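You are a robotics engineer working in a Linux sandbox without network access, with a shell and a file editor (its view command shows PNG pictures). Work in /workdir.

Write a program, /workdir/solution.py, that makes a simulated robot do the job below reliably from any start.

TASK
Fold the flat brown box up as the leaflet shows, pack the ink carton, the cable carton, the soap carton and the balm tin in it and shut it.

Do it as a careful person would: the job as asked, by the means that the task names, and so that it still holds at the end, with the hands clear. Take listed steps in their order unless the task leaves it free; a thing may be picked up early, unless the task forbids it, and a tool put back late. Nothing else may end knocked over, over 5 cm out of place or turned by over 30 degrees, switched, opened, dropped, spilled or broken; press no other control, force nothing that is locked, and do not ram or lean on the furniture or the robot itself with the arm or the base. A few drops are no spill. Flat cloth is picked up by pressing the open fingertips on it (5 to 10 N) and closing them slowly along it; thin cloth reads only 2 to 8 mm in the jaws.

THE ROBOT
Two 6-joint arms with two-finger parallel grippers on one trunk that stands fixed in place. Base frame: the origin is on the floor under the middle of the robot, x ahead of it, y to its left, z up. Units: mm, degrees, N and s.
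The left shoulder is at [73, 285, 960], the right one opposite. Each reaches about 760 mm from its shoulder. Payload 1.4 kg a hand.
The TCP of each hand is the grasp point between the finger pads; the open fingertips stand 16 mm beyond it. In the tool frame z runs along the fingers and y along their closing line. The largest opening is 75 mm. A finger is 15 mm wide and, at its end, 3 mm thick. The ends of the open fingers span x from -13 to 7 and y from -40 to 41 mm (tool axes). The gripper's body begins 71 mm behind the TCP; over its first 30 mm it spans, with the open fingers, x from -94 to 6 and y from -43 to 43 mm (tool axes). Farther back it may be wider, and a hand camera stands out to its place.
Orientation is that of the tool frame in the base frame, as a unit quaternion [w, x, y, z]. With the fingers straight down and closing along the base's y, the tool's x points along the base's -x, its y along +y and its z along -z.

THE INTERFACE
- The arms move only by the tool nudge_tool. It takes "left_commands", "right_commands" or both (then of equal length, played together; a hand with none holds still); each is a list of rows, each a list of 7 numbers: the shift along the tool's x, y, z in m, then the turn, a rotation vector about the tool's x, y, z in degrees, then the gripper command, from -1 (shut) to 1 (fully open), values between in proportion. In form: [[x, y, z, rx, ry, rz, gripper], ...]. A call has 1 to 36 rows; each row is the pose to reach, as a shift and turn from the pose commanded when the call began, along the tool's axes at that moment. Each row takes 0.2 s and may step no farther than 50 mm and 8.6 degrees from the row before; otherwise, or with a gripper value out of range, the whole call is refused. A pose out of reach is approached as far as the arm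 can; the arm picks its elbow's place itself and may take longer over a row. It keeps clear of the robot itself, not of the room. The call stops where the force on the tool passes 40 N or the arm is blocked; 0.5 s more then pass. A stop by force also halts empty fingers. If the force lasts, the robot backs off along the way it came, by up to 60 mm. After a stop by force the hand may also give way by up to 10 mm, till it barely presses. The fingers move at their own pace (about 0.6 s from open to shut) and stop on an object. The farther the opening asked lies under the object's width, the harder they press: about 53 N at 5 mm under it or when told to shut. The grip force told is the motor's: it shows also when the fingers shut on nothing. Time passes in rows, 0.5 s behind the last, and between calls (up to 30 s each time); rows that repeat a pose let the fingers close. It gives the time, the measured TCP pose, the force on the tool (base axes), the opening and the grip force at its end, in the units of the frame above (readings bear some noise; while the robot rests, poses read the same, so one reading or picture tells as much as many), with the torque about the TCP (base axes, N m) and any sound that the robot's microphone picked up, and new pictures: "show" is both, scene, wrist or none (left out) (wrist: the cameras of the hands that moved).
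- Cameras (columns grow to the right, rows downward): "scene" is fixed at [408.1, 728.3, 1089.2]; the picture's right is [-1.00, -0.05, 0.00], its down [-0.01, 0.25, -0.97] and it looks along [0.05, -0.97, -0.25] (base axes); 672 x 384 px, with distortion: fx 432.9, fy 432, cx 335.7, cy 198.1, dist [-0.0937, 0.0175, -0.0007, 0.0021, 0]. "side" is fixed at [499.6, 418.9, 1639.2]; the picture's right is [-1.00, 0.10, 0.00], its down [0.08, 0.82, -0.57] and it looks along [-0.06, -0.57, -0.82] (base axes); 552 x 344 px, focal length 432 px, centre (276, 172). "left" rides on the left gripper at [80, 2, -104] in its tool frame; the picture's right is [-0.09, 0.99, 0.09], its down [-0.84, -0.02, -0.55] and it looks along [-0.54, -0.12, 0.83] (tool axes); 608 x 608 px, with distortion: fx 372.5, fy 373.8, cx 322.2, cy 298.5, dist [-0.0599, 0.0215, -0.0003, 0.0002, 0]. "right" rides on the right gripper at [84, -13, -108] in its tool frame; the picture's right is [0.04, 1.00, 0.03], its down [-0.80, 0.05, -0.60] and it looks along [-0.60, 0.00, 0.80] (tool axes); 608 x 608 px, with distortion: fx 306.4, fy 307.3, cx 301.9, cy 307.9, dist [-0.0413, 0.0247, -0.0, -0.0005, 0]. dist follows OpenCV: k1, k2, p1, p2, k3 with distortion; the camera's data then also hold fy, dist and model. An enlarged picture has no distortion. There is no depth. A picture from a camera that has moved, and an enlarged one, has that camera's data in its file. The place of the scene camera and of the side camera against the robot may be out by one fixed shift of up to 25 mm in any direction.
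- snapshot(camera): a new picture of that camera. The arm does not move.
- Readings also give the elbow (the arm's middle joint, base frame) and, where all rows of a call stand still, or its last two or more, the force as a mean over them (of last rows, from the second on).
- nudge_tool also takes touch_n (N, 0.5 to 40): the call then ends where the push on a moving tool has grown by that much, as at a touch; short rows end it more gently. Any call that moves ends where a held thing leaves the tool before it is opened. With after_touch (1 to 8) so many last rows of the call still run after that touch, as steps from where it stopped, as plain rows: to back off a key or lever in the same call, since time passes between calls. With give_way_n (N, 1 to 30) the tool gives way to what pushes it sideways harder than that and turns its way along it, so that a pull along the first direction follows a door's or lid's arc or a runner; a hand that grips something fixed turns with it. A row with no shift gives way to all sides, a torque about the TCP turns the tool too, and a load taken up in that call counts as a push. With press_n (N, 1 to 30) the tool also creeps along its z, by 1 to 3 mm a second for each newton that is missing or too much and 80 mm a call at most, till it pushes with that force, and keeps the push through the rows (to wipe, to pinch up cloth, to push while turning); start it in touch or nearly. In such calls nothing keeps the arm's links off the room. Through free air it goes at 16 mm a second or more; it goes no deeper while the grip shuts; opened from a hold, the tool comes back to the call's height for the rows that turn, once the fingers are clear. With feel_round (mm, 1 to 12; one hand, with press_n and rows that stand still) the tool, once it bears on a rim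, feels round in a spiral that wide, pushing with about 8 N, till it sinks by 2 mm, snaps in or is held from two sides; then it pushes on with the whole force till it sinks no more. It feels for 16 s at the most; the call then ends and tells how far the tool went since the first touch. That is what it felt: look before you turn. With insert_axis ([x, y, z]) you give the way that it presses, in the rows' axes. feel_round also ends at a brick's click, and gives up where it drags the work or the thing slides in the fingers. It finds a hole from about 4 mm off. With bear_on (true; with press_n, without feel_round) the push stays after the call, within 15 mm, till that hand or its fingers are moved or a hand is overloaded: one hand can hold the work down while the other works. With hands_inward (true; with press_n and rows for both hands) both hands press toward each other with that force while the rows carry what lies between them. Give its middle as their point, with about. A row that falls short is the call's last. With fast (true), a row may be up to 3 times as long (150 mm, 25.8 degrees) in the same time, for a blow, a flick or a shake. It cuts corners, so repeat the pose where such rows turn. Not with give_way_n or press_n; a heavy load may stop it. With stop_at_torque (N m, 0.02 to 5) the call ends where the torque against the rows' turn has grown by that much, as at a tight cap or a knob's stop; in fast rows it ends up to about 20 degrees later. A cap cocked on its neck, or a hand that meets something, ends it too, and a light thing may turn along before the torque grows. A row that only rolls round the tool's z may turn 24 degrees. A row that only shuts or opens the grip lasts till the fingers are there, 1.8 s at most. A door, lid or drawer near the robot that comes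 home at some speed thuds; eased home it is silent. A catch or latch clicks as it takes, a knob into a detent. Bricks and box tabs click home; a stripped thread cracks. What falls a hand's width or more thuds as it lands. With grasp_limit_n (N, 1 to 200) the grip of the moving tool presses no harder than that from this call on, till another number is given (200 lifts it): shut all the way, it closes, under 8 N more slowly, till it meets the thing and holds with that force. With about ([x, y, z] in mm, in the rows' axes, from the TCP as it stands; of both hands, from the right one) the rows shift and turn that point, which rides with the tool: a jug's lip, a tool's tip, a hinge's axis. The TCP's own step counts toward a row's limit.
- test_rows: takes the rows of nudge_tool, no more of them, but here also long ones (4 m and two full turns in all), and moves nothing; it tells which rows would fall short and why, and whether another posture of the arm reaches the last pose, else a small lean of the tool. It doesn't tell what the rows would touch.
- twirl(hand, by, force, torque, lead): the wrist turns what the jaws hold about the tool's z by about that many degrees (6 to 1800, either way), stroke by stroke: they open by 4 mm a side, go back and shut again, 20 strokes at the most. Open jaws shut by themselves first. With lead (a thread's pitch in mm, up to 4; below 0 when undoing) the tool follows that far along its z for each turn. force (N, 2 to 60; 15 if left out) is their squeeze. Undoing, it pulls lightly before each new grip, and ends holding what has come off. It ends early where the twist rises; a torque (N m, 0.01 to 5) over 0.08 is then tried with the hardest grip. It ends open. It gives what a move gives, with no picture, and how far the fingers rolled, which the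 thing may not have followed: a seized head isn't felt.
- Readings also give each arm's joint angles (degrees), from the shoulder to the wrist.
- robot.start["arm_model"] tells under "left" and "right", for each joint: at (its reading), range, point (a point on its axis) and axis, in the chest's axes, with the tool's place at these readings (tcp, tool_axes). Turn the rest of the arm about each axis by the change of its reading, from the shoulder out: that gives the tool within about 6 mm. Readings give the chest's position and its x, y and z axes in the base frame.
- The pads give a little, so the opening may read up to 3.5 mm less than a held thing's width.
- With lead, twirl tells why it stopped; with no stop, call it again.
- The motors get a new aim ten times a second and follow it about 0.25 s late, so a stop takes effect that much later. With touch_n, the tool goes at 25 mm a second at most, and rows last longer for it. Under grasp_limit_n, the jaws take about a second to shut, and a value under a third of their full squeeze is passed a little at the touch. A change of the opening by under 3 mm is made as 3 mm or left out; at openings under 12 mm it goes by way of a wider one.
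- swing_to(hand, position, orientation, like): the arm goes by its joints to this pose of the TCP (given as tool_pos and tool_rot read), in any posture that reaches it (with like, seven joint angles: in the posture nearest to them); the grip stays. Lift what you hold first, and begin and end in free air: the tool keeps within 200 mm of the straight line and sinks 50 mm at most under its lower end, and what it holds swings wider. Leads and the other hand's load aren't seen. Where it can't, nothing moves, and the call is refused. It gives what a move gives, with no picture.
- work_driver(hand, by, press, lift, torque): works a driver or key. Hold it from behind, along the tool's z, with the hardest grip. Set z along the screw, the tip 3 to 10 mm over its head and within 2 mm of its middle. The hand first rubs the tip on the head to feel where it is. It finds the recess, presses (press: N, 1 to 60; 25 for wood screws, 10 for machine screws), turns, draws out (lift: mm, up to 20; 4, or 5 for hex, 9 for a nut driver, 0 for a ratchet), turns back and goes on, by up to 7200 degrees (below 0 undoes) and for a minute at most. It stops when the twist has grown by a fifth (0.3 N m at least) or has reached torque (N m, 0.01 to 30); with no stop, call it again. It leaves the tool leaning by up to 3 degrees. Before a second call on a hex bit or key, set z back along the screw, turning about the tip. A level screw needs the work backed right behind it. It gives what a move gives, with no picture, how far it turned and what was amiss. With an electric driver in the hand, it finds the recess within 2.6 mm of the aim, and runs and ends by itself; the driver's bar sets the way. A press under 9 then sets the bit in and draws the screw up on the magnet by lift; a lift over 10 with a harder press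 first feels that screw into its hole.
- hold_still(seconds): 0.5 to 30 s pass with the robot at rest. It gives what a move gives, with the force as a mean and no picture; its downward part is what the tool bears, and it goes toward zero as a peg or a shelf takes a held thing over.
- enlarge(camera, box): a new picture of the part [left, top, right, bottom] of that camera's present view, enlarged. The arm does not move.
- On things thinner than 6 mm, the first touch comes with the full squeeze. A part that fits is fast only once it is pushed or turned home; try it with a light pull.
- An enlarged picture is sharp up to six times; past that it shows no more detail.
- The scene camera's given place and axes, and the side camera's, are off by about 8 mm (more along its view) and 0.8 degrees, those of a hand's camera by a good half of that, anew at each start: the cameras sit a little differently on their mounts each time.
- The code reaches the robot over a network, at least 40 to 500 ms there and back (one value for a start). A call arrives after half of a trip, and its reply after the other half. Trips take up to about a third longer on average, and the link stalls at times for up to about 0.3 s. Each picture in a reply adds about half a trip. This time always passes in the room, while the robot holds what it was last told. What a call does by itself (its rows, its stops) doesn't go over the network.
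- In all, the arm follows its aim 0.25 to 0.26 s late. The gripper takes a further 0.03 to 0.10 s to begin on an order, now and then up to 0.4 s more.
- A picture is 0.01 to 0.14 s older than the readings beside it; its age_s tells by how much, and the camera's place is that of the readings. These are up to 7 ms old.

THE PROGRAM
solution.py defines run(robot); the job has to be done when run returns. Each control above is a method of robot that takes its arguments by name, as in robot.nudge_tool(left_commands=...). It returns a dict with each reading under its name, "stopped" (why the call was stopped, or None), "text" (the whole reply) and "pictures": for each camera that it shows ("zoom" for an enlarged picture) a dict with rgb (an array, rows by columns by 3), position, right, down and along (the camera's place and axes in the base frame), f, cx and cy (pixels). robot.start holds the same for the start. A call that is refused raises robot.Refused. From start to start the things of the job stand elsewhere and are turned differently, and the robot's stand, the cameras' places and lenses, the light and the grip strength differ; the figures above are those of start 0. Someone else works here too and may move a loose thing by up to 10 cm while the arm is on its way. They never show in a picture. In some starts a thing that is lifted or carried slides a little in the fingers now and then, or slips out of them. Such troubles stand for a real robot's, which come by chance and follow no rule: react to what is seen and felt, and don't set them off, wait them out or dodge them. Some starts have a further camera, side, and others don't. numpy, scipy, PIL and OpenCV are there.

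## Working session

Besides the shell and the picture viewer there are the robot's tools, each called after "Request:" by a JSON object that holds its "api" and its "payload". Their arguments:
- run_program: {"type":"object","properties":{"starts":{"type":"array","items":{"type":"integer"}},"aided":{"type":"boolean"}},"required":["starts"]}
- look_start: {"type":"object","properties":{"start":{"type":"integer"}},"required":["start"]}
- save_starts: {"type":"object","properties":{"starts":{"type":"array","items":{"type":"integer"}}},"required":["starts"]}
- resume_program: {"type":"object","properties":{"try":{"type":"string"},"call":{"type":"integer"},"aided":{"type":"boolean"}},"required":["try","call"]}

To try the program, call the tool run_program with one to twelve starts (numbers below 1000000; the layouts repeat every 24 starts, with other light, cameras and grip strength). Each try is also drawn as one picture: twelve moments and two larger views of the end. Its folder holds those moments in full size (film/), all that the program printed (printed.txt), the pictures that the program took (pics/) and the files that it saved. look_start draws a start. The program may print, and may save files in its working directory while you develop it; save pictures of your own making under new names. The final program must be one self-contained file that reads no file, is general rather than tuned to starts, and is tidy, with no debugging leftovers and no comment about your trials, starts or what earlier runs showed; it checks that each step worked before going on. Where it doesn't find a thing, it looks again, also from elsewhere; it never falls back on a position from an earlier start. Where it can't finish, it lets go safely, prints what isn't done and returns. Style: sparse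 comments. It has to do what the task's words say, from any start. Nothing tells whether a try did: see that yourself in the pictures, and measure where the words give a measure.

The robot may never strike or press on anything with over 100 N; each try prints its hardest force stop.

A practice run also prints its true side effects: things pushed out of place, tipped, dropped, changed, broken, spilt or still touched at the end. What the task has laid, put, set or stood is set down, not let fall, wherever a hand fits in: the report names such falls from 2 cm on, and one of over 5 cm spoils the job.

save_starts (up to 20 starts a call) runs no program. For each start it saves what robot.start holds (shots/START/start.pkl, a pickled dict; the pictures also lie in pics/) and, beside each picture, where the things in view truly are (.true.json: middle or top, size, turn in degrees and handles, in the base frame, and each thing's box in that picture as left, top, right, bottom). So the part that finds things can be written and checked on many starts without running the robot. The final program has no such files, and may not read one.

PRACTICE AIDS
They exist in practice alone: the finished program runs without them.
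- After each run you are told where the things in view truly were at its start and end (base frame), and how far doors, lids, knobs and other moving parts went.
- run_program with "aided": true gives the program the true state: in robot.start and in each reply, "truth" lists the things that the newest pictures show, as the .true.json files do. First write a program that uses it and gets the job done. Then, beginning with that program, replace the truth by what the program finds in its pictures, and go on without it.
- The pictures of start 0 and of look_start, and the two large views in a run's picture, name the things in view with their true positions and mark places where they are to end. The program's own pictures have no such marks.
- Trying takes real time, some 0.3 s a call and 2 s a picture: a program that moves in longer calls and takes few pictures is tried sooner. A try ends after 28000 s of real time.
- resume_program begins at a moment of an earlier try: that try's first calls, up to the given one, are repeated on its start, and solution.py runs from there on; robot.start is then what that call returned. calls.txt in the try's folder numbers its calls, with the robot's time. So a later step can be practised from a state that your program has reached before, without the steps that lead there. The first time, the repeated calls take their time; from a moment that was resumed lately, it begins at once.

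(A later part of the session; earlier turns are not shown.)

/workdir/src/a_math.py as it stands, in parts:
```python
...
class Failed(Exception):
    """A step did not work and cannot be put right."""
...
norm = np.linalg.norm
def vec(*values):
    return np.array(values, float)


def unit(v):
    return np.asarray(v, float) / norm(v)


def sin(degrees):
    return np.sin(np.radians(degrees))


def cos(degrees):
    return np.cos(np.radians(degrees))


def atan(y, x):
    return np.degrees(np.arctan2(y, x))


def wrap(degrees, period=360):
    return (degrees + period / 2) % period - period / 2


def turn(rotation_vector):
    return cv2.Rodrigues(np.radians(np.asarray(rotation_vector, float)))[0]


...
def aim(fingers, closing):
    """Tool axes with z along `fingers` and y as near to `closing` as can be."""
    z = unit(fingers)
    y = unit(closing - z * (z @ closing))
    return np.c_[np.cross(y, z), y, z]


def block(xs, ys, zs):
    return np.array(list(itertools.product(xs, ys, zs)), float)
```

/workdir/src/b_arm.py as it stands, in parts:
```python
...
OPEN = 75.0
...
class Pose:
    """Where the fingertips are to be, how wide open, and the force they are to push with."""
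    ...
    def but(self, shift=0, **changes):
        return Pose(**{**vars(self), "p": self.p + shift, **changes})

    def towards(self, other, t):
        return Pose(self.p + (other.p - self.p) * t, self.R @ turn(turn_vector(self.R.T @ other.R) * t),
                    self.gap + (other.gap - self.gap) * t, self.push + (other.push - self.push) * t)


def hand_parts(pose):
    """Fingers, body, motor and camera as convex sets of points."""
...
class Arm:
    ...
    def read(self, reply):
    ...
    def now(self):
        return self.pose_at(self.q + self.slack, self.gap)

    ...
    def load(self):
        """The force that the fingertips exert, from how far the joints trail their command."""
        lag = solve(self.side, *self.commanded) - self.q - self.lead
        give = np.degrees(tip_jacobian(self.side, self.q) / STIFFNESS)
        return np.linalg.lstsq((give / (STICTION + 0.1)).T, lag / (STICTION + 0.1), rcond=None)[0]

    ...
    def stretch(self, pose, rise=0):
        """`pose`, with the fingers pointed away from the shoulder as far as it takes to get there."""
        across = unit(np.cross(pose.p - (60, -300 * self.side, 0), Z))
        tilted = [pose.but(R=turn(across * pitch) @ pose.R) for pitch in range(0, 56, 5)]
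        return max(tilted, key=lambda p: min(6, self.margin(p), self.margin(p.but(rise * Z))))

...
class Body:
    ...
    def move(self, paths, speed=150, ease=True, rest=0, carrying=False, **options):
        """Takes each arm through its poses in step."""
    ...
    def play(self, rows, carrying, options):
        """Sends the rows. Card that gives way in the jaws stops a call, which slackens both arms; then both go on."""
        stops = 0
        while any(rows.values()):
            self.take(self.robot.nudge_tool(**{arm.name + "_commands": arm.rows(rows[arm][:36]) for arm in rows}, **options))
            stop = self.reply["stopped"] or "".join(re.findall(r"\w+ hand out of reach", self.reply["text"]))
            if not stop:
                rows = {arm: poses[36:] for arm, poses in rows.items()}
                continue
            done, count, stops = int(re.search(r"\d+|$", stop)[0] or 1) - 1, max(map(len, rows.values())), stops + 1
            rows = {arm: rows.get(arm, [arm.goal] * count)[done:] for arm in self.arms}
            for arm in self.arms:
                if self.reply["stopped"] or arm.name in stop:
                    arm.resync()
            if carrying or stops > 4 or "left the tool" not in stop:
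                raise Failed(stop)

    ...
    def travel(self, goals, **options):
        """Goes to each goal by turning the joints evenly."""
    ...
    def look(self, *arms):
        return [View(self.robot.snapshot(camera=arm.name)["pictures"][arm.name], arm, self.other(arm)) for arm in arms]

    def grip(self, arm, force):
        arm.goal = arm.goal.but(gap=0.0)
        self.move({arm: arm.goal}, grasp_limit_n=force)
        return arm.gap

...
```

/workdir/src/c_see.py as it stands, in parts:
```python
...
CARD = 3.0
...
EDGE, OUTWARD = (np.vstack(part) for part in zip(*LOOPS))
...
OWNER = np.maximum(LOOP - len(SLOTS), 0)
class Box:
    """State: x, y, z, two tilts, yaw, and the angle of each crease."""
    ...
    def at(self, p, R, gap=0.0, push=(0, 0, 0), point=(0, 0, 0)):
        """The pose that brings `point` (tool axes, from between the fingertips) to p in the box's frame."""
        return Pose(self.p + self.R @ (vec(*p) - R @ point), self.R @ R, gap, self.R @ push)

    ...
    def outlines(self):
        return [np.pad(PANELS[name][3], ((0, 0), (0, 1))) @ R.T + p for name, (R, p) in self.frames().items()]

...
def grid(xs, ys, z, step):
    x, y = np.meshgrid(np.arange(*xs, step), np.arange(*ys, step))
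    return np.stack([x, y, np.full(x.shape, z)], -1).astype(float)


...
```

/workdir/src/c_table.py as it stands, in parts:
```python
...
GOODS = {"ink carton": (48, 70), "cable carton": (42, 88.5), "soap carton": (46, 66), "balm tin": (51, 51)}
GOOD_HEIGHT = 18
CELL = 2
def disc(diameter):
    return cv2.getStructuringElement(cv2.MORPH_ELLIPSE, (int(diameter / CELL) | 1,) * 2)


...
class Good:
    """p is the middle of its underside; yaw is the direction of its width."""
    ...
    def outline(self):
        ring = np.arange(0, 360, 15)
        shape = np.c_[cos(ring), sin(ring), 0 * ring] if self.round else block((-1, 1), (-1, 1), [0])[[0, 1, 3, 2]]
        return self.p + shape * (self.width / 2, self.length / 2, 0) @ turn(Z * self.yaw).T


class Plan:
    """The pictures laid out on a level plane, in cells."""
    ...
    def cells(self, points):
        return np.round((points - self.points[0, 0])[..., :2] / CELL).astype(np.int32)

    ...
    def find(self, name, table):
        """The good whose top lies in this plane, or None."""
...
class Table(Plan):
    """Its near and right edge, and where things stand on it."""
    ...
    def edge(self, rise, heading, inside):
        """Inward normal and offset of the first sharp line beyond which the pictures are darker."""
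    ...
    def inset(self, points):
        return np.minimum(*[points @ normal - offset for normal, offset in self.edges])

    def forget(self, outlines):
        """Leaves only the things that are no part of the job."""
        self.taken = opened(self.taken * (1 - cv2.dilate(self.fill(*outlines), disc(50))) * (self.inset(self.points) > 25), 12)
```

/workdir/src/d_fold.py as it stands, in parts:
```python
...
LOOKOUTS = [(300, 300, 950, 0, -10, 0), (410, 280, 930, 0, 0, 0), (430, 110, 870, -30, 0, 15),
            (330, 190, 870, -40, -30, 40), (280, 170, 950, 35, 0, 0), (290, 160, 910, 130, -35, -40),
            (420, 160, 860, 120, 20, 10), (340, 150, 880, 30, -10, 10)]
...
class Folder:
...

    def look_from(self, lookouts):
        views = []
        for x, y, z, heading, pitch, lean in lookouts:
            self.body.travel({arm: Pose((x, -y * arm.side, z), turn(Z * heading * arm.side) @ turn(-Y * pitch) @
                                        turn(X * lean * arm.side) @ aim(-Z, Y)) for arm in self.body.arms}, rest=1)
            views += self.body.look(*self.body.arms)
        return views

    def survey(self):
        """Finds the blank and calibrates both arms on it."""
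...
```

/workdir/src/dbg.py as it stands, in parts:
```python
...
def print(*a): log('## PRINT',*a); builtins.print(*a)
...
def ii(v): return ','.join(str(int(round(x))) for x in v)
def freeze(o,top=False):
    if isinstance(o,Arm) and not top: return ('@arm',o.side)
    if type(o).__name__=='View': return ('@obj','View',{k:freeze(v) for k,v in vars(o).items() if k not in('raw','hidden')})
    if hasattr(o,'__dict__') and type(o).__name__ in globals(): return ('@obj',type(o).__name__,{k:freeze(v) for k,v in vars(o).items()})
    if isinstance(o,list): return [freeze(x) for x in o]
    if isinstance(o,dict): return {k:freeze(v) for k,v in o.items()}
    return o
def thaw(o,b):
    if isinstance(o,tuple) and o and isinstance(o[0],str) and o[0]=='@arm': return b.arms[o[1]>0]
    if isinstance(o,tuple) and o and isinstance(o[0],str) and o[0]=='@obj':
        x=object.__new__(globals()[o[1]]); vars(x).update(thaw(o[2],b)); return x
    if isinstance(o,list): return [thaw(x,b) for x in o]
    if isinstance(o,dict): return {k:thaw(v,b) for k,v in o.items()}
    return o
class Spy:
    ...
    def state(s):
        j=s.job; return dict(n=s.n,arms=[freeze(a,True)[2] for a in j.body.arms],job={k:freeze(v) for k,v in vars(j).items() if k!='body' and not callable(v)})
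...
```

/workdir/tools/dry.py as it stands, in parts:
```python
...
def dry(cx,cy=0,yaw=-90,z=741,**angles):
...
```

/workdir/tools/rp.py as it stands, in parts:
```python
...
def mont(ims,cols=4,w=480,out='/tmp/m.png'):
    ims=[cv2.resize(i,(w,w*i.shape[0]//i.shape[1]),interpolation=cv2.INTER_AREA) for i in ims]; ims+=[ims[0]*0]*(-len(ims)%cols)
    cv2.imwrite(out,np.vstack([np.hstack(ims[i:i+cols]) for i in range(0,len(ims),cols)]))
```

```bash
cd /workdir && cat src/c_table.py src/a_math.py; cat tools/goods.py tools/rp.py tools/k.py
```

```text
# ---------------------------------------------------------------- the table and the goods

GOODS = {"ink carton": (48, 70), "cable carton": (42, 88.5), "soap carton": (46, 66), "balm tin": (51, 51)}
GOOD_HEIGHT = 18
CELL = 2


def disc(diameter):
    return cv2.getStructuringElement(cv2.MORPH_ELLIPSE, (int(diameter / CELL) | 1,) * 2)


def opened(image, size):
    return cv2.morphologyEx(image, cv2.MORPH_OPEN, disc(size))


def closed(image, size):
    return cv2.morphologyEx(image, cv2.MORPH_CLOSE, disc(size))


def looks_like(name, colours):
    r, g, b = np.moveaxis(np.log(colours + 6), -1, 0)
    if name == "ink carton":
        mask = (b - r > 0.3) & (b > g)
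    elif name == "soap carton":
        mask = (r - g > 0.17) & (r - g < 0.85) & (b - g > -0.15 * (r - g)) & (b < r)
    elif name == "balm tin":
        mask = (g - r > 0.07) & (g - b > 0.1)
    else:
        mask = (g - opened(closed(g, 10), 58) > 0.22) & (abs(r - b) < 0.2) & (abs(r - g) < 0.15)
    mask = opened(closed(np.uint8(mask), 12), 18) if name == "cable carton" else closed(np.uint8(mask), 12)
    for loop in cv2.findContours(mask, cv2.RETR_EXTERNAL, cv2.CHAIN_APPROX_SIMPLE)[0]:
        if max(cv2.boundingRect(loop)[2:]) * CELL < 140:
            cv2.fillConvexPoly(mask, cv2.convexHull(loop), 1)
    return opened(mask, 10)


class Good:
    """p is the middle of its underside; yaw is the direction of its width."""

    def __init__(self, name, p, yaw, scale=1.0):
        self.name, self.p, self.yaw, self.scale = name, vec(*p), yaw, scale
        self.width, self.length = scale * vec(*GOODS[name])
        self.round = self.width == self.length

    def outline(self):
        ring = np.arange(0, 360, 15)
        shape = np.c_[cos(ring), sin(ring), 0 * ring] if self.round else block((-1, 1), (-1, 1), [0])[[0, 1, 3, 2]]
        return self.p + shape * (self.width / 2, self.length / 2, 0) @ turn(Z * self.yaw).T


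class Plan:
    """The pictures laid out on a level plane, in cells."""

    def __init__(self, views, z, xs=(100, 800), ys=(-560, 620)):
        self.points = grid(xs, ys, z, CELL)
        self.views = views
        self.seen = [view.sees(self.points) for view in views]
        self.colours = [sample(view.colours(), view.project(self.points)) for view in views]

    def cells(self, points):
        return np.round((points - self.points[0, 0])[..., :2] / CELL).astype(np.int32)

    def fill(self, *outlines):
        mask = np.zeros(self.points.shape[:2], np.uint8)
        for outline in outlines:
            cv2.fillPoly(mask, [self.cells(outline)], 1)
        return mask

    def vote(self, layers):
        """The mean over the pictures, in which steep views count more."""
        weights = [seen * ((view.p - self.points)[..., 2] / norm(view.p - self.points, axis=-1)) ** 4
                   for view, seen in zip(self.views, self.seen)]
        return (sum(w * layer for w, layer in zip(weights, layers)) / (sum(weights) + 0.01)).astype(np.float32)

    def find(self, name, table):
        """The good whose top lies in this plane, or None."""
        masks = [looks_like(name, colours) for colours in self.colours]
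        votes, half, guesses = self.vote(masks) * (table.inset(self.points) > -25), 32, []
        for yaw in range(0, 180, 10):
            inside = self.fill(Good(name, self.points[half, half], yaw).outline())[:2 * half + 1, :2 * half + 1]
            band = cv2.dilate(inside, disc(30)) - cv2.dilate(inside, disc(10))
            shape = np.float32(inside / inside.sum() - 1.5 * band / band.sum())
            _, score, _, (column, row) = cv2.minMaxLoc(cv2.filter2D(votes, -1, shape, borderType=cv2.BORDER_CONSTANT))
            guesses.append((score, *self.points[row, column], yaw))
        score, x, y, z, yaw = max(guesses)
        self.score = score
        if score < 0.4:
            return None
        ring = np.arange(0, 360, 15)
        ways, reaches = np.c_[cos(ring), sin(ring), 0 * ring].T, []
        inside = self.fill(Good(name, (x, y, z), yaw).outline())
        for view, mask, seen in zip(self.views, masks, self.seen):
            if seen[inside > 0].all() and mask[inside > 0].mean() > 0.6:
                reaches.append((view.p, (self.points[mask * cv2.dilate(inside, disc(50)) > 0] @ ways).max(0) + CELL / 2))

        def errors(state):
            top, out = Good(name, (*state[:2], z), state[2], state[3]).outline(), [[(state[3] - 1) * 30]]
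            for eye, reach in reaches:
                foot = eye + (top - eye) * (eye[2] - z) / (eye[2] - z + GOOD_HEIGHT * (name != "cable carton"))
                out.append(((np.vstack([top, foot]) @ ways).max(0) - reach) * unit(eye - top[0])[2] ** 2)
            return np.concatenate(out)

        fits = [least_squares(errors, (x, y, yaw + a, 1), loss="cauchy", x_scale=(1, 1, 2, 0.03)) for a in (0, 60, 120)]
        x, y, yaw, scale = min(fits, key=lambda fit: fit.cost).x
        return Good(name, (x, y, z - GOOD_HEIGHT), yaw, scale)


class Table(Plan):
    """Its near and right edge, and where things stand on it."""

    def __init__(self, views, box):
        super().__init__(views, box.p[2])
        things, slopes = [], []
        for colours, seen in zip(self.colours, self.seen):
            logs = np.log(colours + 6)
            level = cv2.GaussianBlur(logs[..., 1], (0, 0), 1)
            dark = cv2.morphologyEx(opened(level, 58), cv2.MORPH_CLOSE, np.ones((71, 71))) - level > 0.45
            things.append((np.ptp(logs, axis=-1) > 0.25) | dark | (level - opened(level, 30) > 0.25))
            slopes.append(np.clip(np.gradient(level), -0.05, 0.05) * cv2.erode(np.uint8(seen & ~is_card(colours)), disc(14)))
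        self.taken = np.uint8(self.vote(things) > 0.5)
        self.edges = [self.edge(self.vote([slope[k] for slope in slopes]), heading, box.p) for k, heading in ((1, 0), (0, 90))]

    def edge(self, rise, heading, inside):
        """Inward normal and offset of the first sharp line beyond which the pictures are darker."""
        lines = []
        for angle in np.arange(heading - 15, heading + 15, 0.5):
            normal = vec(cos(angle), sin(angle), 0)
            beyond = np.int32((inside - self.points) @ normal / CELL)
            near = (beyond > 0) & (beyond < 250) & (abs((self.points - inside) @ np.cross(Z, normal)) < 330)
            sums = np.bincount(beyond[near], rise[near], 250)
            lines += [(sums[k] - max(sums[k - 6], 0), k, angle) for k in range(50, 250)]
        strong = [line for least in [0.55 * max(lines)[0]] for line in lines if line[0] >= least]
        first = min(k for _, k, _ in strong)
        _, k, angle = max(line for line in strong if line[1] < first + 8)
        normal = vec(cos(angle), sin(angle), 0)
        return normal, inside @ normal - CELL * k

    def inset(self, points):
        return np.minimum(*[points @ normal - offset for normal, offset in self.edges])

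    def forget(self, outlines):
        """Leaves only the things that are no part of the job."""
        self.taken = opened(self.taken * (1 - cv2.dilate(self.fill(*outlines), disc(50))) * (self.inset(self.points) > 25), 12)


"""Folds a flat mailer box, packs four small goods into it and shuts it."""
import itertools
import re

import cv2
import numpy as np
from scipy.ndimage import gaussian_filter1d
from scipy.optimize import least_squares
from scipy.spatial.transform import Rotation


class Failed(Exception):
    """A step did not work and cannot be put right."""


# ---------------------------------------------------------------- geometry

X, Y, Z = np.eye(3)
norm = np.linalg.norm


def vec(*values):
    return np.array(values, float)


def unit(v):
    return np.asarray(v, float) / norm(v)


def sin(degrees):
    return np.sin(np.radians(degrees))


def cos(degrees):
    return np.cos(np.radians(degrees))


def atan(y, x):
    return np.degrees(np.arctan2(y, x))


def wrap(degrees, period=360):
    return (degrees + period / 2) % period - period / 2


def turn(rotation_vector):
    return cv2.Rodrigues(np.radians(np.asarray(rotation_vector, float)))[0]


def turn_vector(R):
    return np.degrees(Rotation.from_matrix(R).as_rotvec())


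def aim(fingers, closing):
    """Tool axes with z along `fingers` and y as near to `closing` as can be."""
    z = unit(fingers)
    y = unit(closing - z * (z @ closing))
    return np.c_[np.cross(y, z), y, z]


def block(xs, ys, zs):
    return np.array(list(itertools.product(xs, ys, zs)), float)


import sys; sys.path.insert(0,'tools')
from k import *
ims=[]
for s in range(12):
    j,V,T=survey(f'025_start{s}'); t0=time.time(); tb=Table(V,j.box)
    P=Plan(V,j.box.p[2]+18); o=[]; G=[]
    for n in GOODS:
        g=P.find(n,tb); t=T[n]
        o.append(f'{P.score:.2f} '+(ii([*(g.p-t['p'])[:2],0 if g.round else wrap(g.yaw-t['a'],180),g.width-t['size'][0]]) if g else 'NONE')); G+=[g] if g else []
    t1=time.time(); tb.forget(j.box.outlines()+[g.outline() for g in G]); print(s,' | '.join(o),'t %.1f %.1f'%(t1-t0,time.time()-t1),[(round(atan(n[1],n[0]),1),round(c)) for n,c in tb.edges])
    im=np.dstack([tb.vote([c[...,k] for c in tb.colours]) for k in (2,1,0)]).clip(0,255).astype('u1')
    im[abs(tb.inset(tb.points))<1.2]=(0,255,0); cv2.drawContours(im,cv2.findContours(tb.taken,1,2)[0],-1,(0,0,255),1)
    for g in G: cv2.polylines(im,[tb.cells(g.outline())],True,(0,255,255))
    ims.append(im.transpose(1,0,2)[::-1,::-1].copy())
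mont(ims,4,480)
"""offline: G=prog(); views(run) gives (entry,job,View) for each picture, with the program's state at that time"""
import sys,os,glob,pickle,cv2,numpy as np,json
sys.path.insert(0,'/workdir/tools'); from lg import readlog
exec(''.join(open(f).read() for f in sorted(glob.glob('/workdir/src/[a-e]_*.py'))+['/workdir/src/dbg.py'])); print=log=builtins.print
def rundir(n): return sorted(glob.glob(f'/workdir/runs/{n}'))[0]
def entries(run):
    run=rundir(run); L=readlog(run)
    for cam in('left','right','scene','side'):
        es=[e for e in L if cam in e['pictures']]; fs=sorted(glob.glob(f'{run}/pics/*_{cam}.png'),key=lambda f:int(os.path.basename(f).split('_')[0]))
        for e,f in zip(es[::-1],fs[::-1]): e['pictures'][cam]['file']=f
    return L
def rgb(e):
    e=dict(e); e['pictures']={k:{**p,'rgb':cv2.imread(p['file'])[:,:,::-1].copy()} for k,p in e['pictures'].items() if 'file' in p}; return e
class Replay:
    Refused=Exception
    def __init__(s,run,n=0): s.L=[e for e in entries(run) if e['n']>=n]; s.start=[e for e in entries(run) if e['n']<=max(n,s.L[0]['n']) and 'left_tool_pos' in e][-1]; s.i=0
    def __getattr__(s,name):
        def f(**k): s.i+=1; return rgb(s.L[s.i])
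        return f
def truth(e): return {t['name'].replace('flat brown box ',''):t for t in e.get('truth',[])}
def views(run,pick=lambda e:True):
    L=entries(run); R=Replay.__new__(Replay); R.start=[e for e in L if 'left_tool_pos' in e][0]
    for e in L:
        if 'state' in e and pick(e):
            b=Body(R); j=Folder(b)
            for a,d in zip(b.arms,e['state']['arms']): vars(a).update(thaw(d,b))
            vars(j).update(thaw(e['state']['job'],b))
            for a in b.arms:
                if a.name in e['pictures']: yield e,j,View(rgb(e)['pictures'][a.name],a,b.other(a))
def draw(v,box=None,text=''):
    im=np.clip(v.colours(),0,255).astype('u1')[:,:,::-1].copy(); cv2.drawContours(im,cv2.findContours(v.hidden,1,2)[0],-1,(255,0,0),1)
    if box:
        loc,ch,_=silhouette(v,box); P=box.place(loc,OWNER); u=v.project(P)
        for k in np.flatnonzero(v.faces(P)): cv2.circle(im,tuple(np.round(u[k]).astype(int).tolist()),1 if k in ch else 0,(0,255,0) if k in ch else (0,255,255),-1)
    cv2.putText(im,text,(4,20),0,.7,(0,255,255),2); return im
def mont(ims,cols=4,w=480,out='/tmp/m.png'):
    ims=[cv2.resize(i,(w,w*i.shape[0]//i.shape[1]),interpolation=cv2.INTER_AREA) for i in ims]; ims+=[ims[0]*0]*(-len(ims)%cols)
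    cv2.imwrite(out,np.vstack([np.hstack(ims[i:i+cols]) for i in range(0,len(ims),cols)]))
import sys; sys.path.insert(0,'tools')
from rp import *
def mk(cx,cy,yaw,z=741):
    R=Replay.__new__(Replay); R.start=pickle.load(open('shots/19/start.pkl','rb')); b=Body(R); j=Folder(b); j.box=Box((cx,cy,z,0,0,yaw)); return j,b,b.left,b.right
def survey(run):
    """job after the survey (state 24), its views, truth moved into the program's frame"""
    L=entries(run); st=pickle.load(open(rundir(run)+'/st_24.pkl','rb')); R=Replay(run); b=Body(R); j=Folder(b); V=[]
    for a,d in zip(b.arms,st['arms']): vars(a).update(thaw(d,b))
    vars(j).update(thaw(st['job'],b)); T={}
    for e in L:
        if e['n']>24: break
        T.update(truth(e))
        if 'state' in e:
            for a,d in zip(b.arms,e['state']['arms']): vars(a).update({k:d[k] for k in('q','slack','reading','gap')})
            V+=[View(rgb(e)['pictures'][a.name],a,b.other(a)) for a in b.arms if a.name in e['pictures']]
    t=T['flat brown box']; c=vec(*t['centre'][:2],t['foot_top_z'][0]); dy=j.box.state[5]-t['yaw']
    for k,t in T.items():
        if 'centre' in t: t['p']=j.box.p+turn(Z*dy)@(t['centre']-c); t['a']=t.get('yaw',0)+dy
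    return j,V,T
```

```bash
cd /workdir && python tools/goods.py
```

```text
0 0.84 -3,0,2,-3 | 0.84 -4,2,-1,-1 | 0.75 3,-2,1,1 | 0.77 1,1,0,0 t 4.2 0.0 [(np.float64(-4.5), 284), (np.float64(87.0), -366)]
1 0.81 2,0,0,-3 | 0.86 3,-1,-2,-3 | 0.86 1,-2,-1,-1 | 0.67 1,-2,0,-5 t 3.9 0.0 [(np.float64(4.5), 249), (np.float64(96.0), -338)]
2 0.90 2,-2,0,-1 | 0.84 -3,1,1,-3 | 0.89 0,-1,-1,-1 | 0.89 3,0,0,0 t 4.0 0.0 [(np.float64(1.5), 263), (np.float64(92.0), -356)]
3 0.82 4,-2,4,-7 | 0.86 1,2,-1,-2 | 0.75 3,0,-2,-3 | 0.69 1,0,0,0 t 4.2 0.0 [(np.float64(3.0), 240), (np.float64(95.0), -186)]
4 0.84 1,-1,1,-1 | 0.83 2,-1,0,-2 | 0.91 0,-2,1,-1 | 0.86 4,-4,0,-1 t 4.2 0.0 [(np.float64(0.0), 223), (np.float64(87.0), -316)]
5 0.88 0,0,3,-2 | 0.83 1,-1,2,-1 | 0.94 -3,-2,-1,-1 | 0.89 0,-2,0,0 t 4.2 0.0 [(np.float64(-0.5), 208), (np.float64(85.0), -343)]
6 0.70 -1,1,-3,-3 | 0.92 -1,-2,0,-2 | 0.65 1,0,1,-3 | 0.88 3,-1,0,1 t 4.3 0.0 [(np.float64(6.5), 266), (np.float64(96.0), -265)]
7 0.89 1,1,0,-1 | 0.89 0,0,0,-2 | 0.92 2,0,0,-1 | 0.88 1,1,0,0 t 4.2 0.0 [(np.float64(-2.0), 209), (np.float64(83.5), -253)]
8 0.88 1,1,-2,-2 | 0.95 2,0,-1,-3 | 0.92 0,1,0,0 | 0.85 3,0,0,0 t 4.1 0.0 [(np.float64(-5.0), 167), (np.float64(83.5), -342)]
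9 0.80 3,1,4,-3 | 0.96 0,1,0,-2 | 0.87 3,0,1,-2 | 0.89 0,0,0,-1 t 4.4 0.0 [(np.float64(-1.0), 218), (np.float64(86.0), -349)]
10 0.69 0,-2,-2,-5 | 0.96 -3,-2,2,-3 | 0.57 5,-2,-7,-1 | 0.88 2,0,0,1 t 4.2 0.0 [(np.float64(-2.0), 264), (np.float64(88.0), -210)]
11 0.67 -3,0,1,-4 | 0.92 3,0,0,-1 | 0.72 2,1,4,-3 | 0.90 0,-1,0,0 t 4.1 0.0 [(np.float64(-7.0), 259), (np.float64(84.0), -274)]
```

View /tmp/m.png

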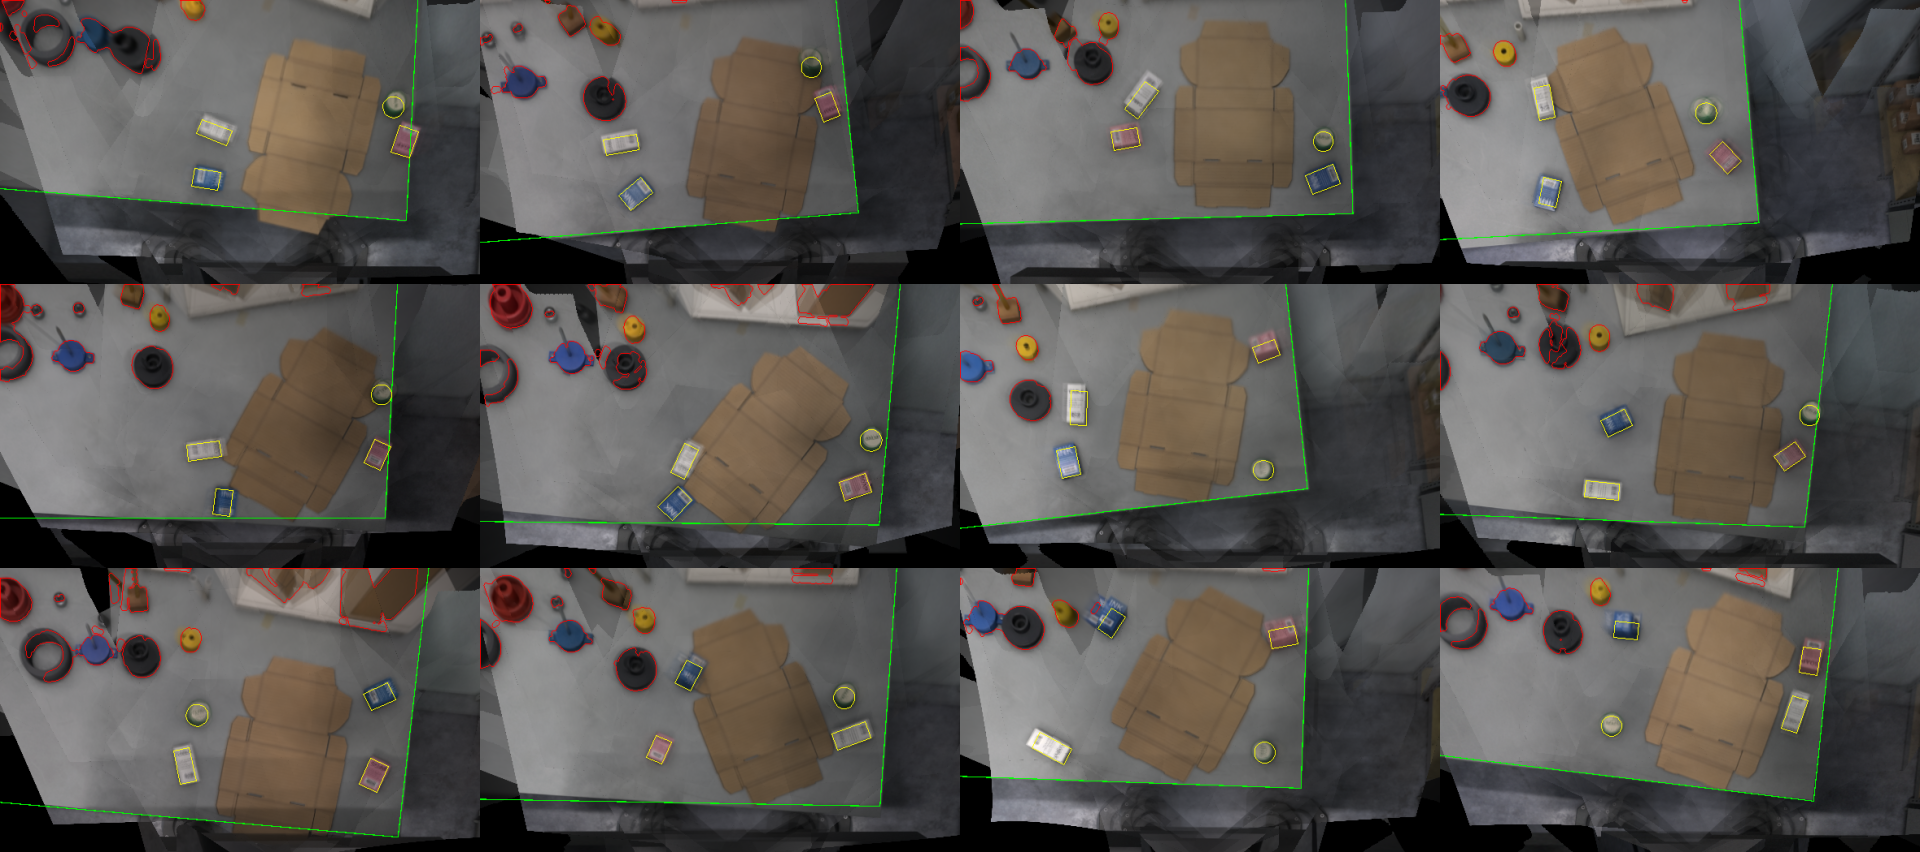

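```bash
cd /workdir && cat > src/e_pack.py <<'E'
# ---------------------------------------------------------------- moving the goods

SQUEEZE = 10


def wire(parts):
    """Points along the lines between the corners of each part."""
    t = np.linspace(0, 1, 8)[:, None]
    return np.vstack([a + t * (b - a) for part in parts for a, b in itertools.combinations(part, 2)])


class Grasp:
    """A way to take a good across its width: spin from the arm's outward line, fingers tipped and rolled."""

    def __init__(self, arm, tilt, roll, room):
        self.arm, self.tilt, self.roll, self.room = arm, tilt, roll, room

    def bearing(self, p):
        return atan(p[1] + 300 * self.arm.side, p[0] - 60)

    def spins(self, good):
        spins = np.arange(-90, 91, 30) if good.round else wrap(good.yaw + vec(-90, 90) - self.bearing(good.p))
        return spins[abs(spins) < 125]

    def pose(self, good, spin):
        heading = turn(Z * (self.bearing(good.p) + spin))
        tip = vec(6 * sin(self.tilt), 0, 5 + 4 * abs(sin(self.tilt)) + 22 * abs(sin(self.roll)))
        return Pose(good.p + heading @ tip, heading @ turn(X * self.roll) @ turn(-Y * self.tilt) @ aim(-Z, Y),
                    min(OPEN, good.width + self.room))

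    def strain(self, pose, rise):
        margin = min(self.arm.margin(pose), self.arm.margin(pose.but(rise * Z)))
        return np.inf if margin < 3 else 4 * max(0, 12 - margin)


class Packer(Folder):
    def rest(self, arm):
        return Pose((270, -340 * arm.side, 930), aim(-Z, Y), 40)

    def heights(self, without):
        """How high things stand in each cell of the table."""
        table = self.table
        heights = 70.0 * table.taken
        for good in self.goods.values():
            if good.name != without:
                heights = np.maximum(heights, table.fill(good.outline()) * (good.p[2] - self.box.p[2] + GOOD_HEIGHT))
        edges = self.box.place(EDGE, OWNER)
        np.maximum.at(heights, table.index(edges), edges[:, 2] - self.box.p[2])
        return cv2.dilate(heights, disc(7)) + self.box.p[2]

    def grasps(self, good):
        """The ways to take a good, the easiest first."""
        heights, found = self.heights(good.name), []
        for room in (22, 12):
            parts = hand_parts(Pose((0, 0, 0), np.eye(3), min(OPEN, good.width + room)))
            fingers, bulk = wire(parts[:2]), wire(parts[2:])
            for arm, tilt, roll in itertools.product(self.body.arms, (20, 10, 30, 40, 0, -10), (0, -8, 8, -15, 15)):
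                grasp = Grasp(arm, tilt, roll, room)
                for spin in grasp.spins(good):
                    pose = grasp.pose(good, spin)
                    cost = grasp.strain(pose, 35) + abs(tilt - 17) + 3 * abs(roll) + abs(spin) / 8 + 2 * (22 - room)
                    if cost < np.inf:
                        points = pose.p + np.vstack([fingers @ pose.R.T + 3 * Z, bulk @ pose.R.T - 12 * Z])
                        if (points[:, 2] > heights[self.table.index(points)]).all():
                            found.append((cost + good.p[1] * arm.side / 20, grasp, spin))
        return sorted(found, key=lambda option: option[0])

    def reach(self, arm, pose):
        """Brings one hand to `pose` from above and the other out of its way."""
        other = self.other(arm)
        self.rise(*self.body.arms)
        self.body.travel({arm: self.above(arm, pose), other: self.rest(other)})
        self.move({arm: pose}, rest=1)

    def spot(self, name, views, z, around, radius):
        low, high = np.min(around, axis=0) - radius, np.max(around, axis=0) + radius
        good = Plan(views, z + GOOD_HEIGHT, (low[0], high[0]), (low[1], high[1])).find(name, self.table)
        if good:
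            self.goods[name] = good
        return good

    def search(self, name, *around):
        """Looks for a good that is not where it was."""
        views = []
        for lookouts in (LOOKOUTS[:2], LOOKOUTS[4:6]):
            views += self.look_from(lookouts)
            if self.spot(name, views, self.box.p[2], around, 200):
                return
        raise Failed(f"the {name} was not found")

    def pull(self, good):
        """Slides a good that cannot be gripped to a freer place nearer a shoulder, under a fingertip."""
        heights, options = self.heights(good.name) - self.box.p[2], []
        heights += 3 * self.table.fill(*self.box.outlines())
        for arm, angle, length in itertools.product(self.body.arms, range(0, 360, 15), (40, 80, 120)):
            shift = length * vec(cos(angle), sin(angle), 0)
            end = Good(good.name, good.p + shift, good.yaw, good.scale * 1.3)
            R = turn(Z * Grasp(arm, 0, 0, 0).bearing(good.p)) @ aim(-Z, Y)
            start = arm.stretch(Pose(good.p + GOOD_HEIGHT * Z, R), 30)
            way = self.table.fill(*[good.outline() + t * shift for t in (0.3, 0.6)], end.outline())
            if min(arm.margin(start), arm.margin(start.but(shift))) > 2 and self.table.inset(end.p) > 22:
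                far = abs(norm(end.p[:2] - (60, -300 * arm.side)) - 400)
                options.append(((way * heights).sum() / 8 + far, arm, start, shift))
        if not options:
            raise Failed(f"the {good.name} is out of reach")
        _, arm, start, shift = min(options, key=lambda option: option[0])
        self.reach(arm, start.but(30 * Z))
        self.move({arm: [start.but(push=-4 * Z), start.but(shift, push=2 * unit(shift) - 4 * Z)]}, 50)
        self.move({arm: [arm.now, arm.now.but(30 * Z)]})
        self.search(good.name, good.p)

    def route(self, good, places):
        """The easiest grasp with which a good can be set down at one of the (cost, good) places."""
        best = (np.inf, None)
        for cost, grasp, spin in self.grasps(good):
            for extra, place in places:
                if cost + extra >= best[0]:
                    break
                for end in grasp.spins(place) if not place.round else [wrap(place.yaw - 90 - grasp.bearing(place.p), 180)]:
                    total = cost + extra + grasp.strain(grasp.pose(place, end), 65) + max(0, abs(end) - 60) * 3
                    if total < best[0]:
                        best = total, (grasp, spin, place, end)
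        return best[1]

    def carry(self, good, grasp, spin, place, end):
        """Carries the gripped good low over the table, and just over the walls where it meets the box."""
        arm, floor, path = grasp.arm, self.box.p[2], []
        for t in np.linspace(0, 1, 13):
            p = good.p + t * (place.p - good.p)
            x, y, _ = abs((p - self.box.p) @ self.box.R)
            p[2] = floor + (66 if self.box["front"] > 45 and x < 200 and y < 170 else 32)
            path.append(grasp.pose(Good(good.name, p, 0), spin + t * (end - spin)).but(gap=0))
        self.move({arm: path}, 120, carrying=True)
        if arm.gap < good.width - 10:
            raise Failed("left the tool")
        self.move({arm: grasp.pose(place, end).but(gap=0)}, 60, carrying=True)

    def shift(self, name, places):
        """One try at taking a good to one of `places`; tells where it was set down, if it was."""
        good = self.goods[name]
        route = self.route(good, places)
        if not route:
            return self.pull(good)
        grasp, spin, place, end = route
        arm, pose = grasp.arm, grasp.pose(good, spin)
        self.reach(arm, pose.but(-80 * pose.R[:, 2], gap=OPEN))
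        seen = self.spot(name, self.body.look(arm), good.p[2], [good.p], 120)
        if not seen:
            return self.search(name, good.p)
        turned = 0 if good.round else wrap(seen.yaw - good.yaw, 180)
        if norm(seen.p - good.p) > 12 or abs(turned) > 12:
            return None
        pose = grasp.pose(seen, spin + turned + grasp.bearing(good.p) - grasp.bearing(seen.p))
        self.move({arm: [pose.but(25 * Z), pose]}, 80)
        try:
            if abs(self.body.grip(arm, SQUEEZE) - good.width) > 10:
                raise Failed("left the tool")
            self.carry(seen, grasp, spin, place, end)
        except Failed as trouble:
            if "left the tool" not in str(trouble):
                raise
            self.move({arm: arm.goal.but(gap=pose.gap)})
            return self.search(name, good.p, arm.now.p)
        self.move({arm: arm.goal.but(gap=arm.gap + 10)}, 200, rest=1, grasp_limit_n=200)
        self.move({arm: [arm.goal.but(50 * Z), arm.goal.but(50 * Z - 40 * arm.goal.R[:, 2], gap=OPEN)]}, 100, rest=1)
        if not self.spot(name, self.body.look(arm), place.p[2], [place.p], 120):
            self.search(name, good.p, place.p)
        return place

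    def spaces(self, good, zone):
        """Free places for a good outside `zone`, and after them places where the other hand can take it on."""
        table, found = self.table, []
        things = np.uint8(self.heights(good.name) > self.box.p[2] + 8)
        free, outside = (cv2.distanceTransform(1 - mask, cv2.DIST_L2, 3) * CELL for mask in (things, zone))
        for p in grid((280, 520), (-420, 560), self.box.p[2], 20).reshape(-1, 3):
            place = Good(good.name, p, 90, good.scale)
            points = np.vstack([wire([place.outline()[::1 + 2 * good.round]]), p + (0, 35, 0), p - (0, 35, 0)])
            room, gap = free[table.index(points)].min(), outside[table.index(place.outline())].min()
            if room > 14 and table.inset(place.outline()).min() > 2:
                cost = norm(p - good.p) / 10 + abs(p[0] - 380) / 8 + max(0, 40 - room) + max(0, 50 - table.inset(p))
                if gap > 8:
                    found.append((cost + max(0, 25 - gap), place))
                elif abs(p[1]) < 50 and abs(good.p[1]) > 70:
                    found.append((cost + 200, Good(good.name, p + CARD * Z, 90, good.scale)))
        return sorted(found, key=lambda option: option[0])

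    def clear_for(self, target):
        """Moves aside the goods that lie where the blank will slide and the hands will work."""
        swept = [outline for t in np.linspace(0, 1, 25) for outline in self.box.towards(target, t).outlines()]
        hands = target.p + block((-178, 178), (-200, 215), [0])[[0, 1, 3, 2]] @ target.R.T
        zone = cv2.dilate(self.table.fill(*swept), disc(30)) | self.table.fill(hands)
        for _ in range(16):
            inside = [good for good in self.goods.values() if (self.table.fill(good.outline()) & zone).any()]
            if not inside:
                return
            good = max(inside, key=lambda good: good.p[1] - good.p[0])
            self.shift(good.name, self.spaces(good, zone))
        raise Failed("the goods could not be cleared away from the flat box")

    def packed(self, name):
        x, y, _ = ((self.goods[name].outline() - self.box.p) @ self.box.R).T
        return abs(x).max() < 83 and y.min() > -52 and y.max() < 67

    def pack(self):
        """Two stacks, clear of where the lid's wings and flap come down."""
        side = 1 if self.goods["cable carton"].p[1] < self.goods["ink carton"].p[1] else -1
        for name, x, level in (("cable carton", 38, 0), ("ink carton", -38, 0), ("soap carton", -38, 1), ("balm tin", 38, 1)):
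            for _ in range(7):
                p = self.box.p + self.box.R @ (x * side, 5, CARD + level * GOOD_HEIGHT)
                self.shift(name, [(0, Good(name, p, self.box.state[5], self.goods[name].scale))])
                if self.packed(name):
                    break
            else:
                raise Failed(f"the {name} could not be packed")

    def awkward(self, box):
        """How badly the flat blank lies for folding: out of reach, against things, or a prised edge at the table's edge."""
        x, y, _, _, _, yaw = box.state[:6]
        cost = max(0, abs(x - 399) - 9) + max(0, abs(y - 8) - 16) + 3 * max(0, abs(wrap(yaw + 90)) - 1)
        for spot in ((146.5, 0, 0), (20, -171, 0)):
            cost += 2 * max(0, 13 - abs(self.table.inset(box.p + box.R @ spot) - 6))
        return cost + cv2.dilate(self.table.taken, disc(24))[self.table.index(box.place(EDGE, OWNER))].sum() / 4

    def workplace(self):
        spots = [Box((*p, 0, 0, -90)) for p in grid((384, 420), (-20, 45), self.box.p[2], 4).reshape(-1, 3)]
        costs = np.reshape([self.awkward(spot) for spot in spots], (-1, 9))
        return spots[cv2.blur(costs, (5, 5)).argmin()]


E
python - <<'E'
s=open('/workdir/src/c_table.py').read()
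s=s.replace('''    def fill(self, *outlines):''','''    def index(self, points):
        columns, rows = self.cells(points).T
        return rows.clip(0, self.points.shape[0] - 1), columns.clip(0, self.points.shape[1] - 1)

    def fill(self, *outlines):''')
open('/workdir/src/c_table.py','w').write(s)
E
sed -i 's/Folder(b)/Packer(b)/' src/dbg.py tools/rp.py tools/k.py
python - <<'E'
import json,glob
for s in (0,):
    f=sorted(glob.glob(f'/workdir/shots/{s}/pics/*.true.json')); print(f); print(str(json.load(open(f[0])))[:700])
E
```

```text
['/workdir/shots/0/pics/000_left.true.json', '/workdir/shots/0/pics/000_right.true.json', '/workdir/shots/0/pics/000_scene.true.json', '/workdir/shots/0/pics/000_side.true.json']
{'time_s': 0.0, 'things': [{'name': 'flat brown box', 'centre': [513.0, -147.0, 742.0], 'size': [193.0, 133.0, 3.0], 'yaw': 78.0, 'tilt': 0, 'foot_top_z': [741.0, 744.0], 'box': [153, 298, 320, 409]}, {'name': 'ink carton', 'centre': [355.0, 115.0, 749.0], 'size': [47.0, 69.0, 17.0], 'yaw': 169.0, 'tilt': 0, 'foot_top_z': [741.0, 758.0], 'box': [437, 220, 537, 290]}, {'name': 'flat brown box inside', 'top': [511.0, -147.0, 744.0], 'size': [166.0, 96.0], 'yaw': 78.0}, {'name': 'cable carton', 'centre': [472.0, 96.0, 749.0], 'size': [39.0, 83.0, 16.0], 'yaw': 160.0, 'tilt': 0, 'foot_top_z': [741.0, 757.0], 'box': [400, 321, 463, 377]}, {'name': 'soap carton', 'centre': [449.0, -369.0, 750.0], 
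```

```bash
cd /workdir && python - <<'E'
s=open('/workdir/src/d_fold.py').read()
s=s.replace('''    def look_from(self, lookouts):
        views = []
''','''    def above(self, arm, pose):
        """A pose over `pose` from which the arm can travel."""
        rise, home = max(0, 900 - pose.p[2]), unit((60, -300 * arm.side, pose.p[2]) - pose.p)
        return max((pose.but(rise * Z + back * home, push=(0, 0, 0)) for back in (0, 30, 60, 90, -40)),
                   key=lambda over: min(arm.margin(over), 5))

    def rise(self, *arms):
        low = {arm: self.above(arm, arm.goal) for arm in arms if arm.goal.p[2] < 855}
        if low:
            self.move(low)

    def look_from(self, lookouts):
        views = []
        self.rise(*self.body.arms)
''')
open('/workdir/src/d_fold.py','w').write(s)
E
cat > tools/plan.py <<'E'
import sys; sys.path.insert(0,'/workdir/tools')
from dry import *
import dry as D
def load(s):
    f=f'/tmp/sv{s}.pkl'
    if not os.path.exists(f):
        j,V,T=survey(f'025_start{s}' if s<12 else sorted(glob.glob(f'runs/*_start{s}/st_24.pkl'))[0].split('/')[1]); tb=Table(V,j.box); P=Plan(V,j.box.p[2]+18); G={n:P.find(n,tb) for n in GOODS}
        tb.forget(j.box.outlines()+[g.outline() for g in G.values()]); tb.views=tb.seen=tb.colours=None
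        pickle.dump(freeze([j.box,tb,G]),open(f,'wb'))
    j,b,l,r=dry(400); j.box,j.table,j.goods=thaw(pickle.load(open(f,'rb')),b); b.robot.quiet=True
    for a in b.arms: a.goal=j.rest(a)
    return j,b,l,r
if __name__=='__main__':
  D.clear=lambda j,p:((99,''),{})
  ims=[]
  for s in map(int,sys.argv[1:]):
    j,b,l,r=load(s); tb=j.table; im=np.full(tb.taken.shape+(3,),90,'u1'); im[tb.inset(tb.points)<0]=30; im[tb.taken>0]=(0,0,160); out=[]
    P=lambda o,c:cv2.polylines(im,[tb.cells(x) for x in o],True,c)
    P(j.box.outlines(),(60,120,160)); P([g.outline() for g in j.goods.values()],(0,255,255))
    b.look=lambda *a:[]; j.spot=lambda n,*a:j.goods[n]
    def carry(good,g,spin,place,end):
        out.append(f'{good.name[:4]}:{g.arm.name[0]} t{g.tilt} r{g.roll} s{spin:.0f}>{end:.0f}'+'!'*(g.room<20)); w=good.width; good.width=0; Packer.carry(j,good,g,spin,place,end); good.width=w; j.goods[good.name]=place
        if j.box['front']<45: P([place.outline()],(0,255,0)); P([np.array([good.p,place.p])],(255,255,255))
    j.carry=carry; b.grip=lambda a,f:47
    mv=j.move
    def pull(g):
        seen=[]
        j.move=lambda p,*a,**k:(seen.append(p),mv(p,*a,**k)); Packer.pull(j,g); j.move=mv; a,c=[list(p.values())[0] for p in seen if isinstance(list(p.values())[0],list)][0]
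        j.goods[g.name]=Good(g.name,g.p+c.p-a.p,g.yaw,g.scale); out.append(f'PULL {g.name[:4]} {ii(c.p-a.p)}'); P([j.goods[g.name].outline()],(255,0,255))
    j.pull=pull; t0=time.time()
    try:
        t=j.workplace(); P(t.outlines(),(255,160,60)); out.append(f'@{ii(t.p[:2])} aw{j.awkward(t):.0f}'); j.clear_for(t); out.append('|')
        j.box=Box((348,15,t.p[2],0,0,-90,90,90,90,44,10,0,*[90,0,88,88]*2)); j.pack()
    except Failed as e: out.append('FAILED '+str(e)+str([f.name for f in traceback.extract_tb(sys.exc_info()[2])]))
    print(s,'; '.join(out),'%.0fs %.0fs'%(b.robot.t,time.time()-t0)); ims.append(im.transpose(1,0,2)[::-1,::-1].copy())
  mont(ims,4,480)
E
python tools/plan.py 0 1 2 3 4 5 6 7 8 9 10 11
```

```text
0 @400,0 aw0; ink :l t20 r0 s-67>11; cabl:l t20 r0 s-85>-7; balm:r t20 r0 s0>9; |; cabl:l t20 r0 s-7>40; ink :l t20 r0 s11>48; soap:r t20 r0 s-7>-43; balm:r t20 r0 s0>-50 139s 2s
1 @400,0 aw0; soap:r t20 r0 s14>-7; balm:r t30 r0 s0>-5; |; cabl:l t20 r0 s-76>40; ink :l t20 r0 s-37>48; soap:r t20 r0 s-7>-43; balm:r t20 r0 s0>-50 113s 1s
2 @400,0 aw0; soap:l t20 r0 s-67>11; cabl:l t20 r0 s-22>8; |; cabl:l t20 r0 s8>40; ink :r t20 r0 s-73>-43; soap:l t20 r0 s11>48; balm:r t20 r0 s0>-50 112s 1s
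3 @396,20 aw0; cabl:l t20 r0 s4>-24; FAILED the left hand cannot reach [428. -65. 819.]['<module>', 'clear_for', 'shift', 'reach', 'move'] 24s 1s
4 @416,0 aw8; ink :l t0 r0 s42>11; cabl:l t20 r0 s-53>-7; balm:r t0 r0 s0>-5; |; cabl:l t20 r0 s-7>40; ink :l t20 r0 s11>48; soap:r t20 r0 s-23>-43; balm:r t20 r0 s-60>-50 133s 2s
5 @404,0 aw0; ink :l t0 r0 s-5>11; cabl:l t20 r0 s6>-11; |; cabl:l t20 r0 s-11>40; ink :l t20 r0 s11>48; soap:r t20 r0 s-71>-43; balm:r t20 r0 s0>-50 111s 1s
6 @400,0 aw0; balm:l t20 r0 s0>-27; soap:r t20 r15 s-85>-39; soap:l t20 r0 s47>-43; |; cabl:l t20 r0 s-5>48; ink :l t20 r0 s2>40; soap:l t20 r0 s-43>40; balm:l t20 r0 s0>48 148s 2s
7 @404,0 aw0; cabl:l t20 r0 s-76>12; ink :l t20 r0 s-49>9; soap:r t20 r0 s-65>-8; |; cabl:l t20 r0 s12>40; ink :l t20 r0 s9>48; soap:r t20 r0 s-8>-43; balm:r t20 r0 s0>-50 134s 1s
8 @400,0 aw6; cabl:l t10 r0 s40>11; balm:l t20 r0 s0>-7; |; cabl:l t20 r0 s11>40; ink :r t20 r0 s-64>-43; soap:r t10 r0 s-25>-43; balm:l t20 r0 s0>40 110s 1s
9 @416,0 aw8; soap:l t20 r0 s-1>11; ink :l t20 r0 s-6>-7; cabl:r t20 r0 s-71>0; |; cabl:r t20 r0 s0>-43; ink :l t20 r0 s-7>40; soap:l t20 r0 s11>40; balm:r t20 r0 s0>-43 128s 1s
10 @400,0 aw0; balm:l t20 r0 s0>-3; soap:r t20 r-15 s89>-39; soap:l t20 r0 s47>4; |; cabl:l t20 r0 s44>40; ink :l t30 r8 s-28>48; soap:l t20 r0 s4>48; balm:l t20 r0 s0>40 143s 2s
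11 @400,0 aw0; balm:l t20 r0 s0>11; PULL ink  -116,31,0; ink :l t20 r0 s-82>8; |; cabl:r t20 r0 s-26>-43; ink :l t20 r0 s8>40; soap:r t20 r0 s-11>-50; balm:l t20 r0 s0>48 131s 2s
```

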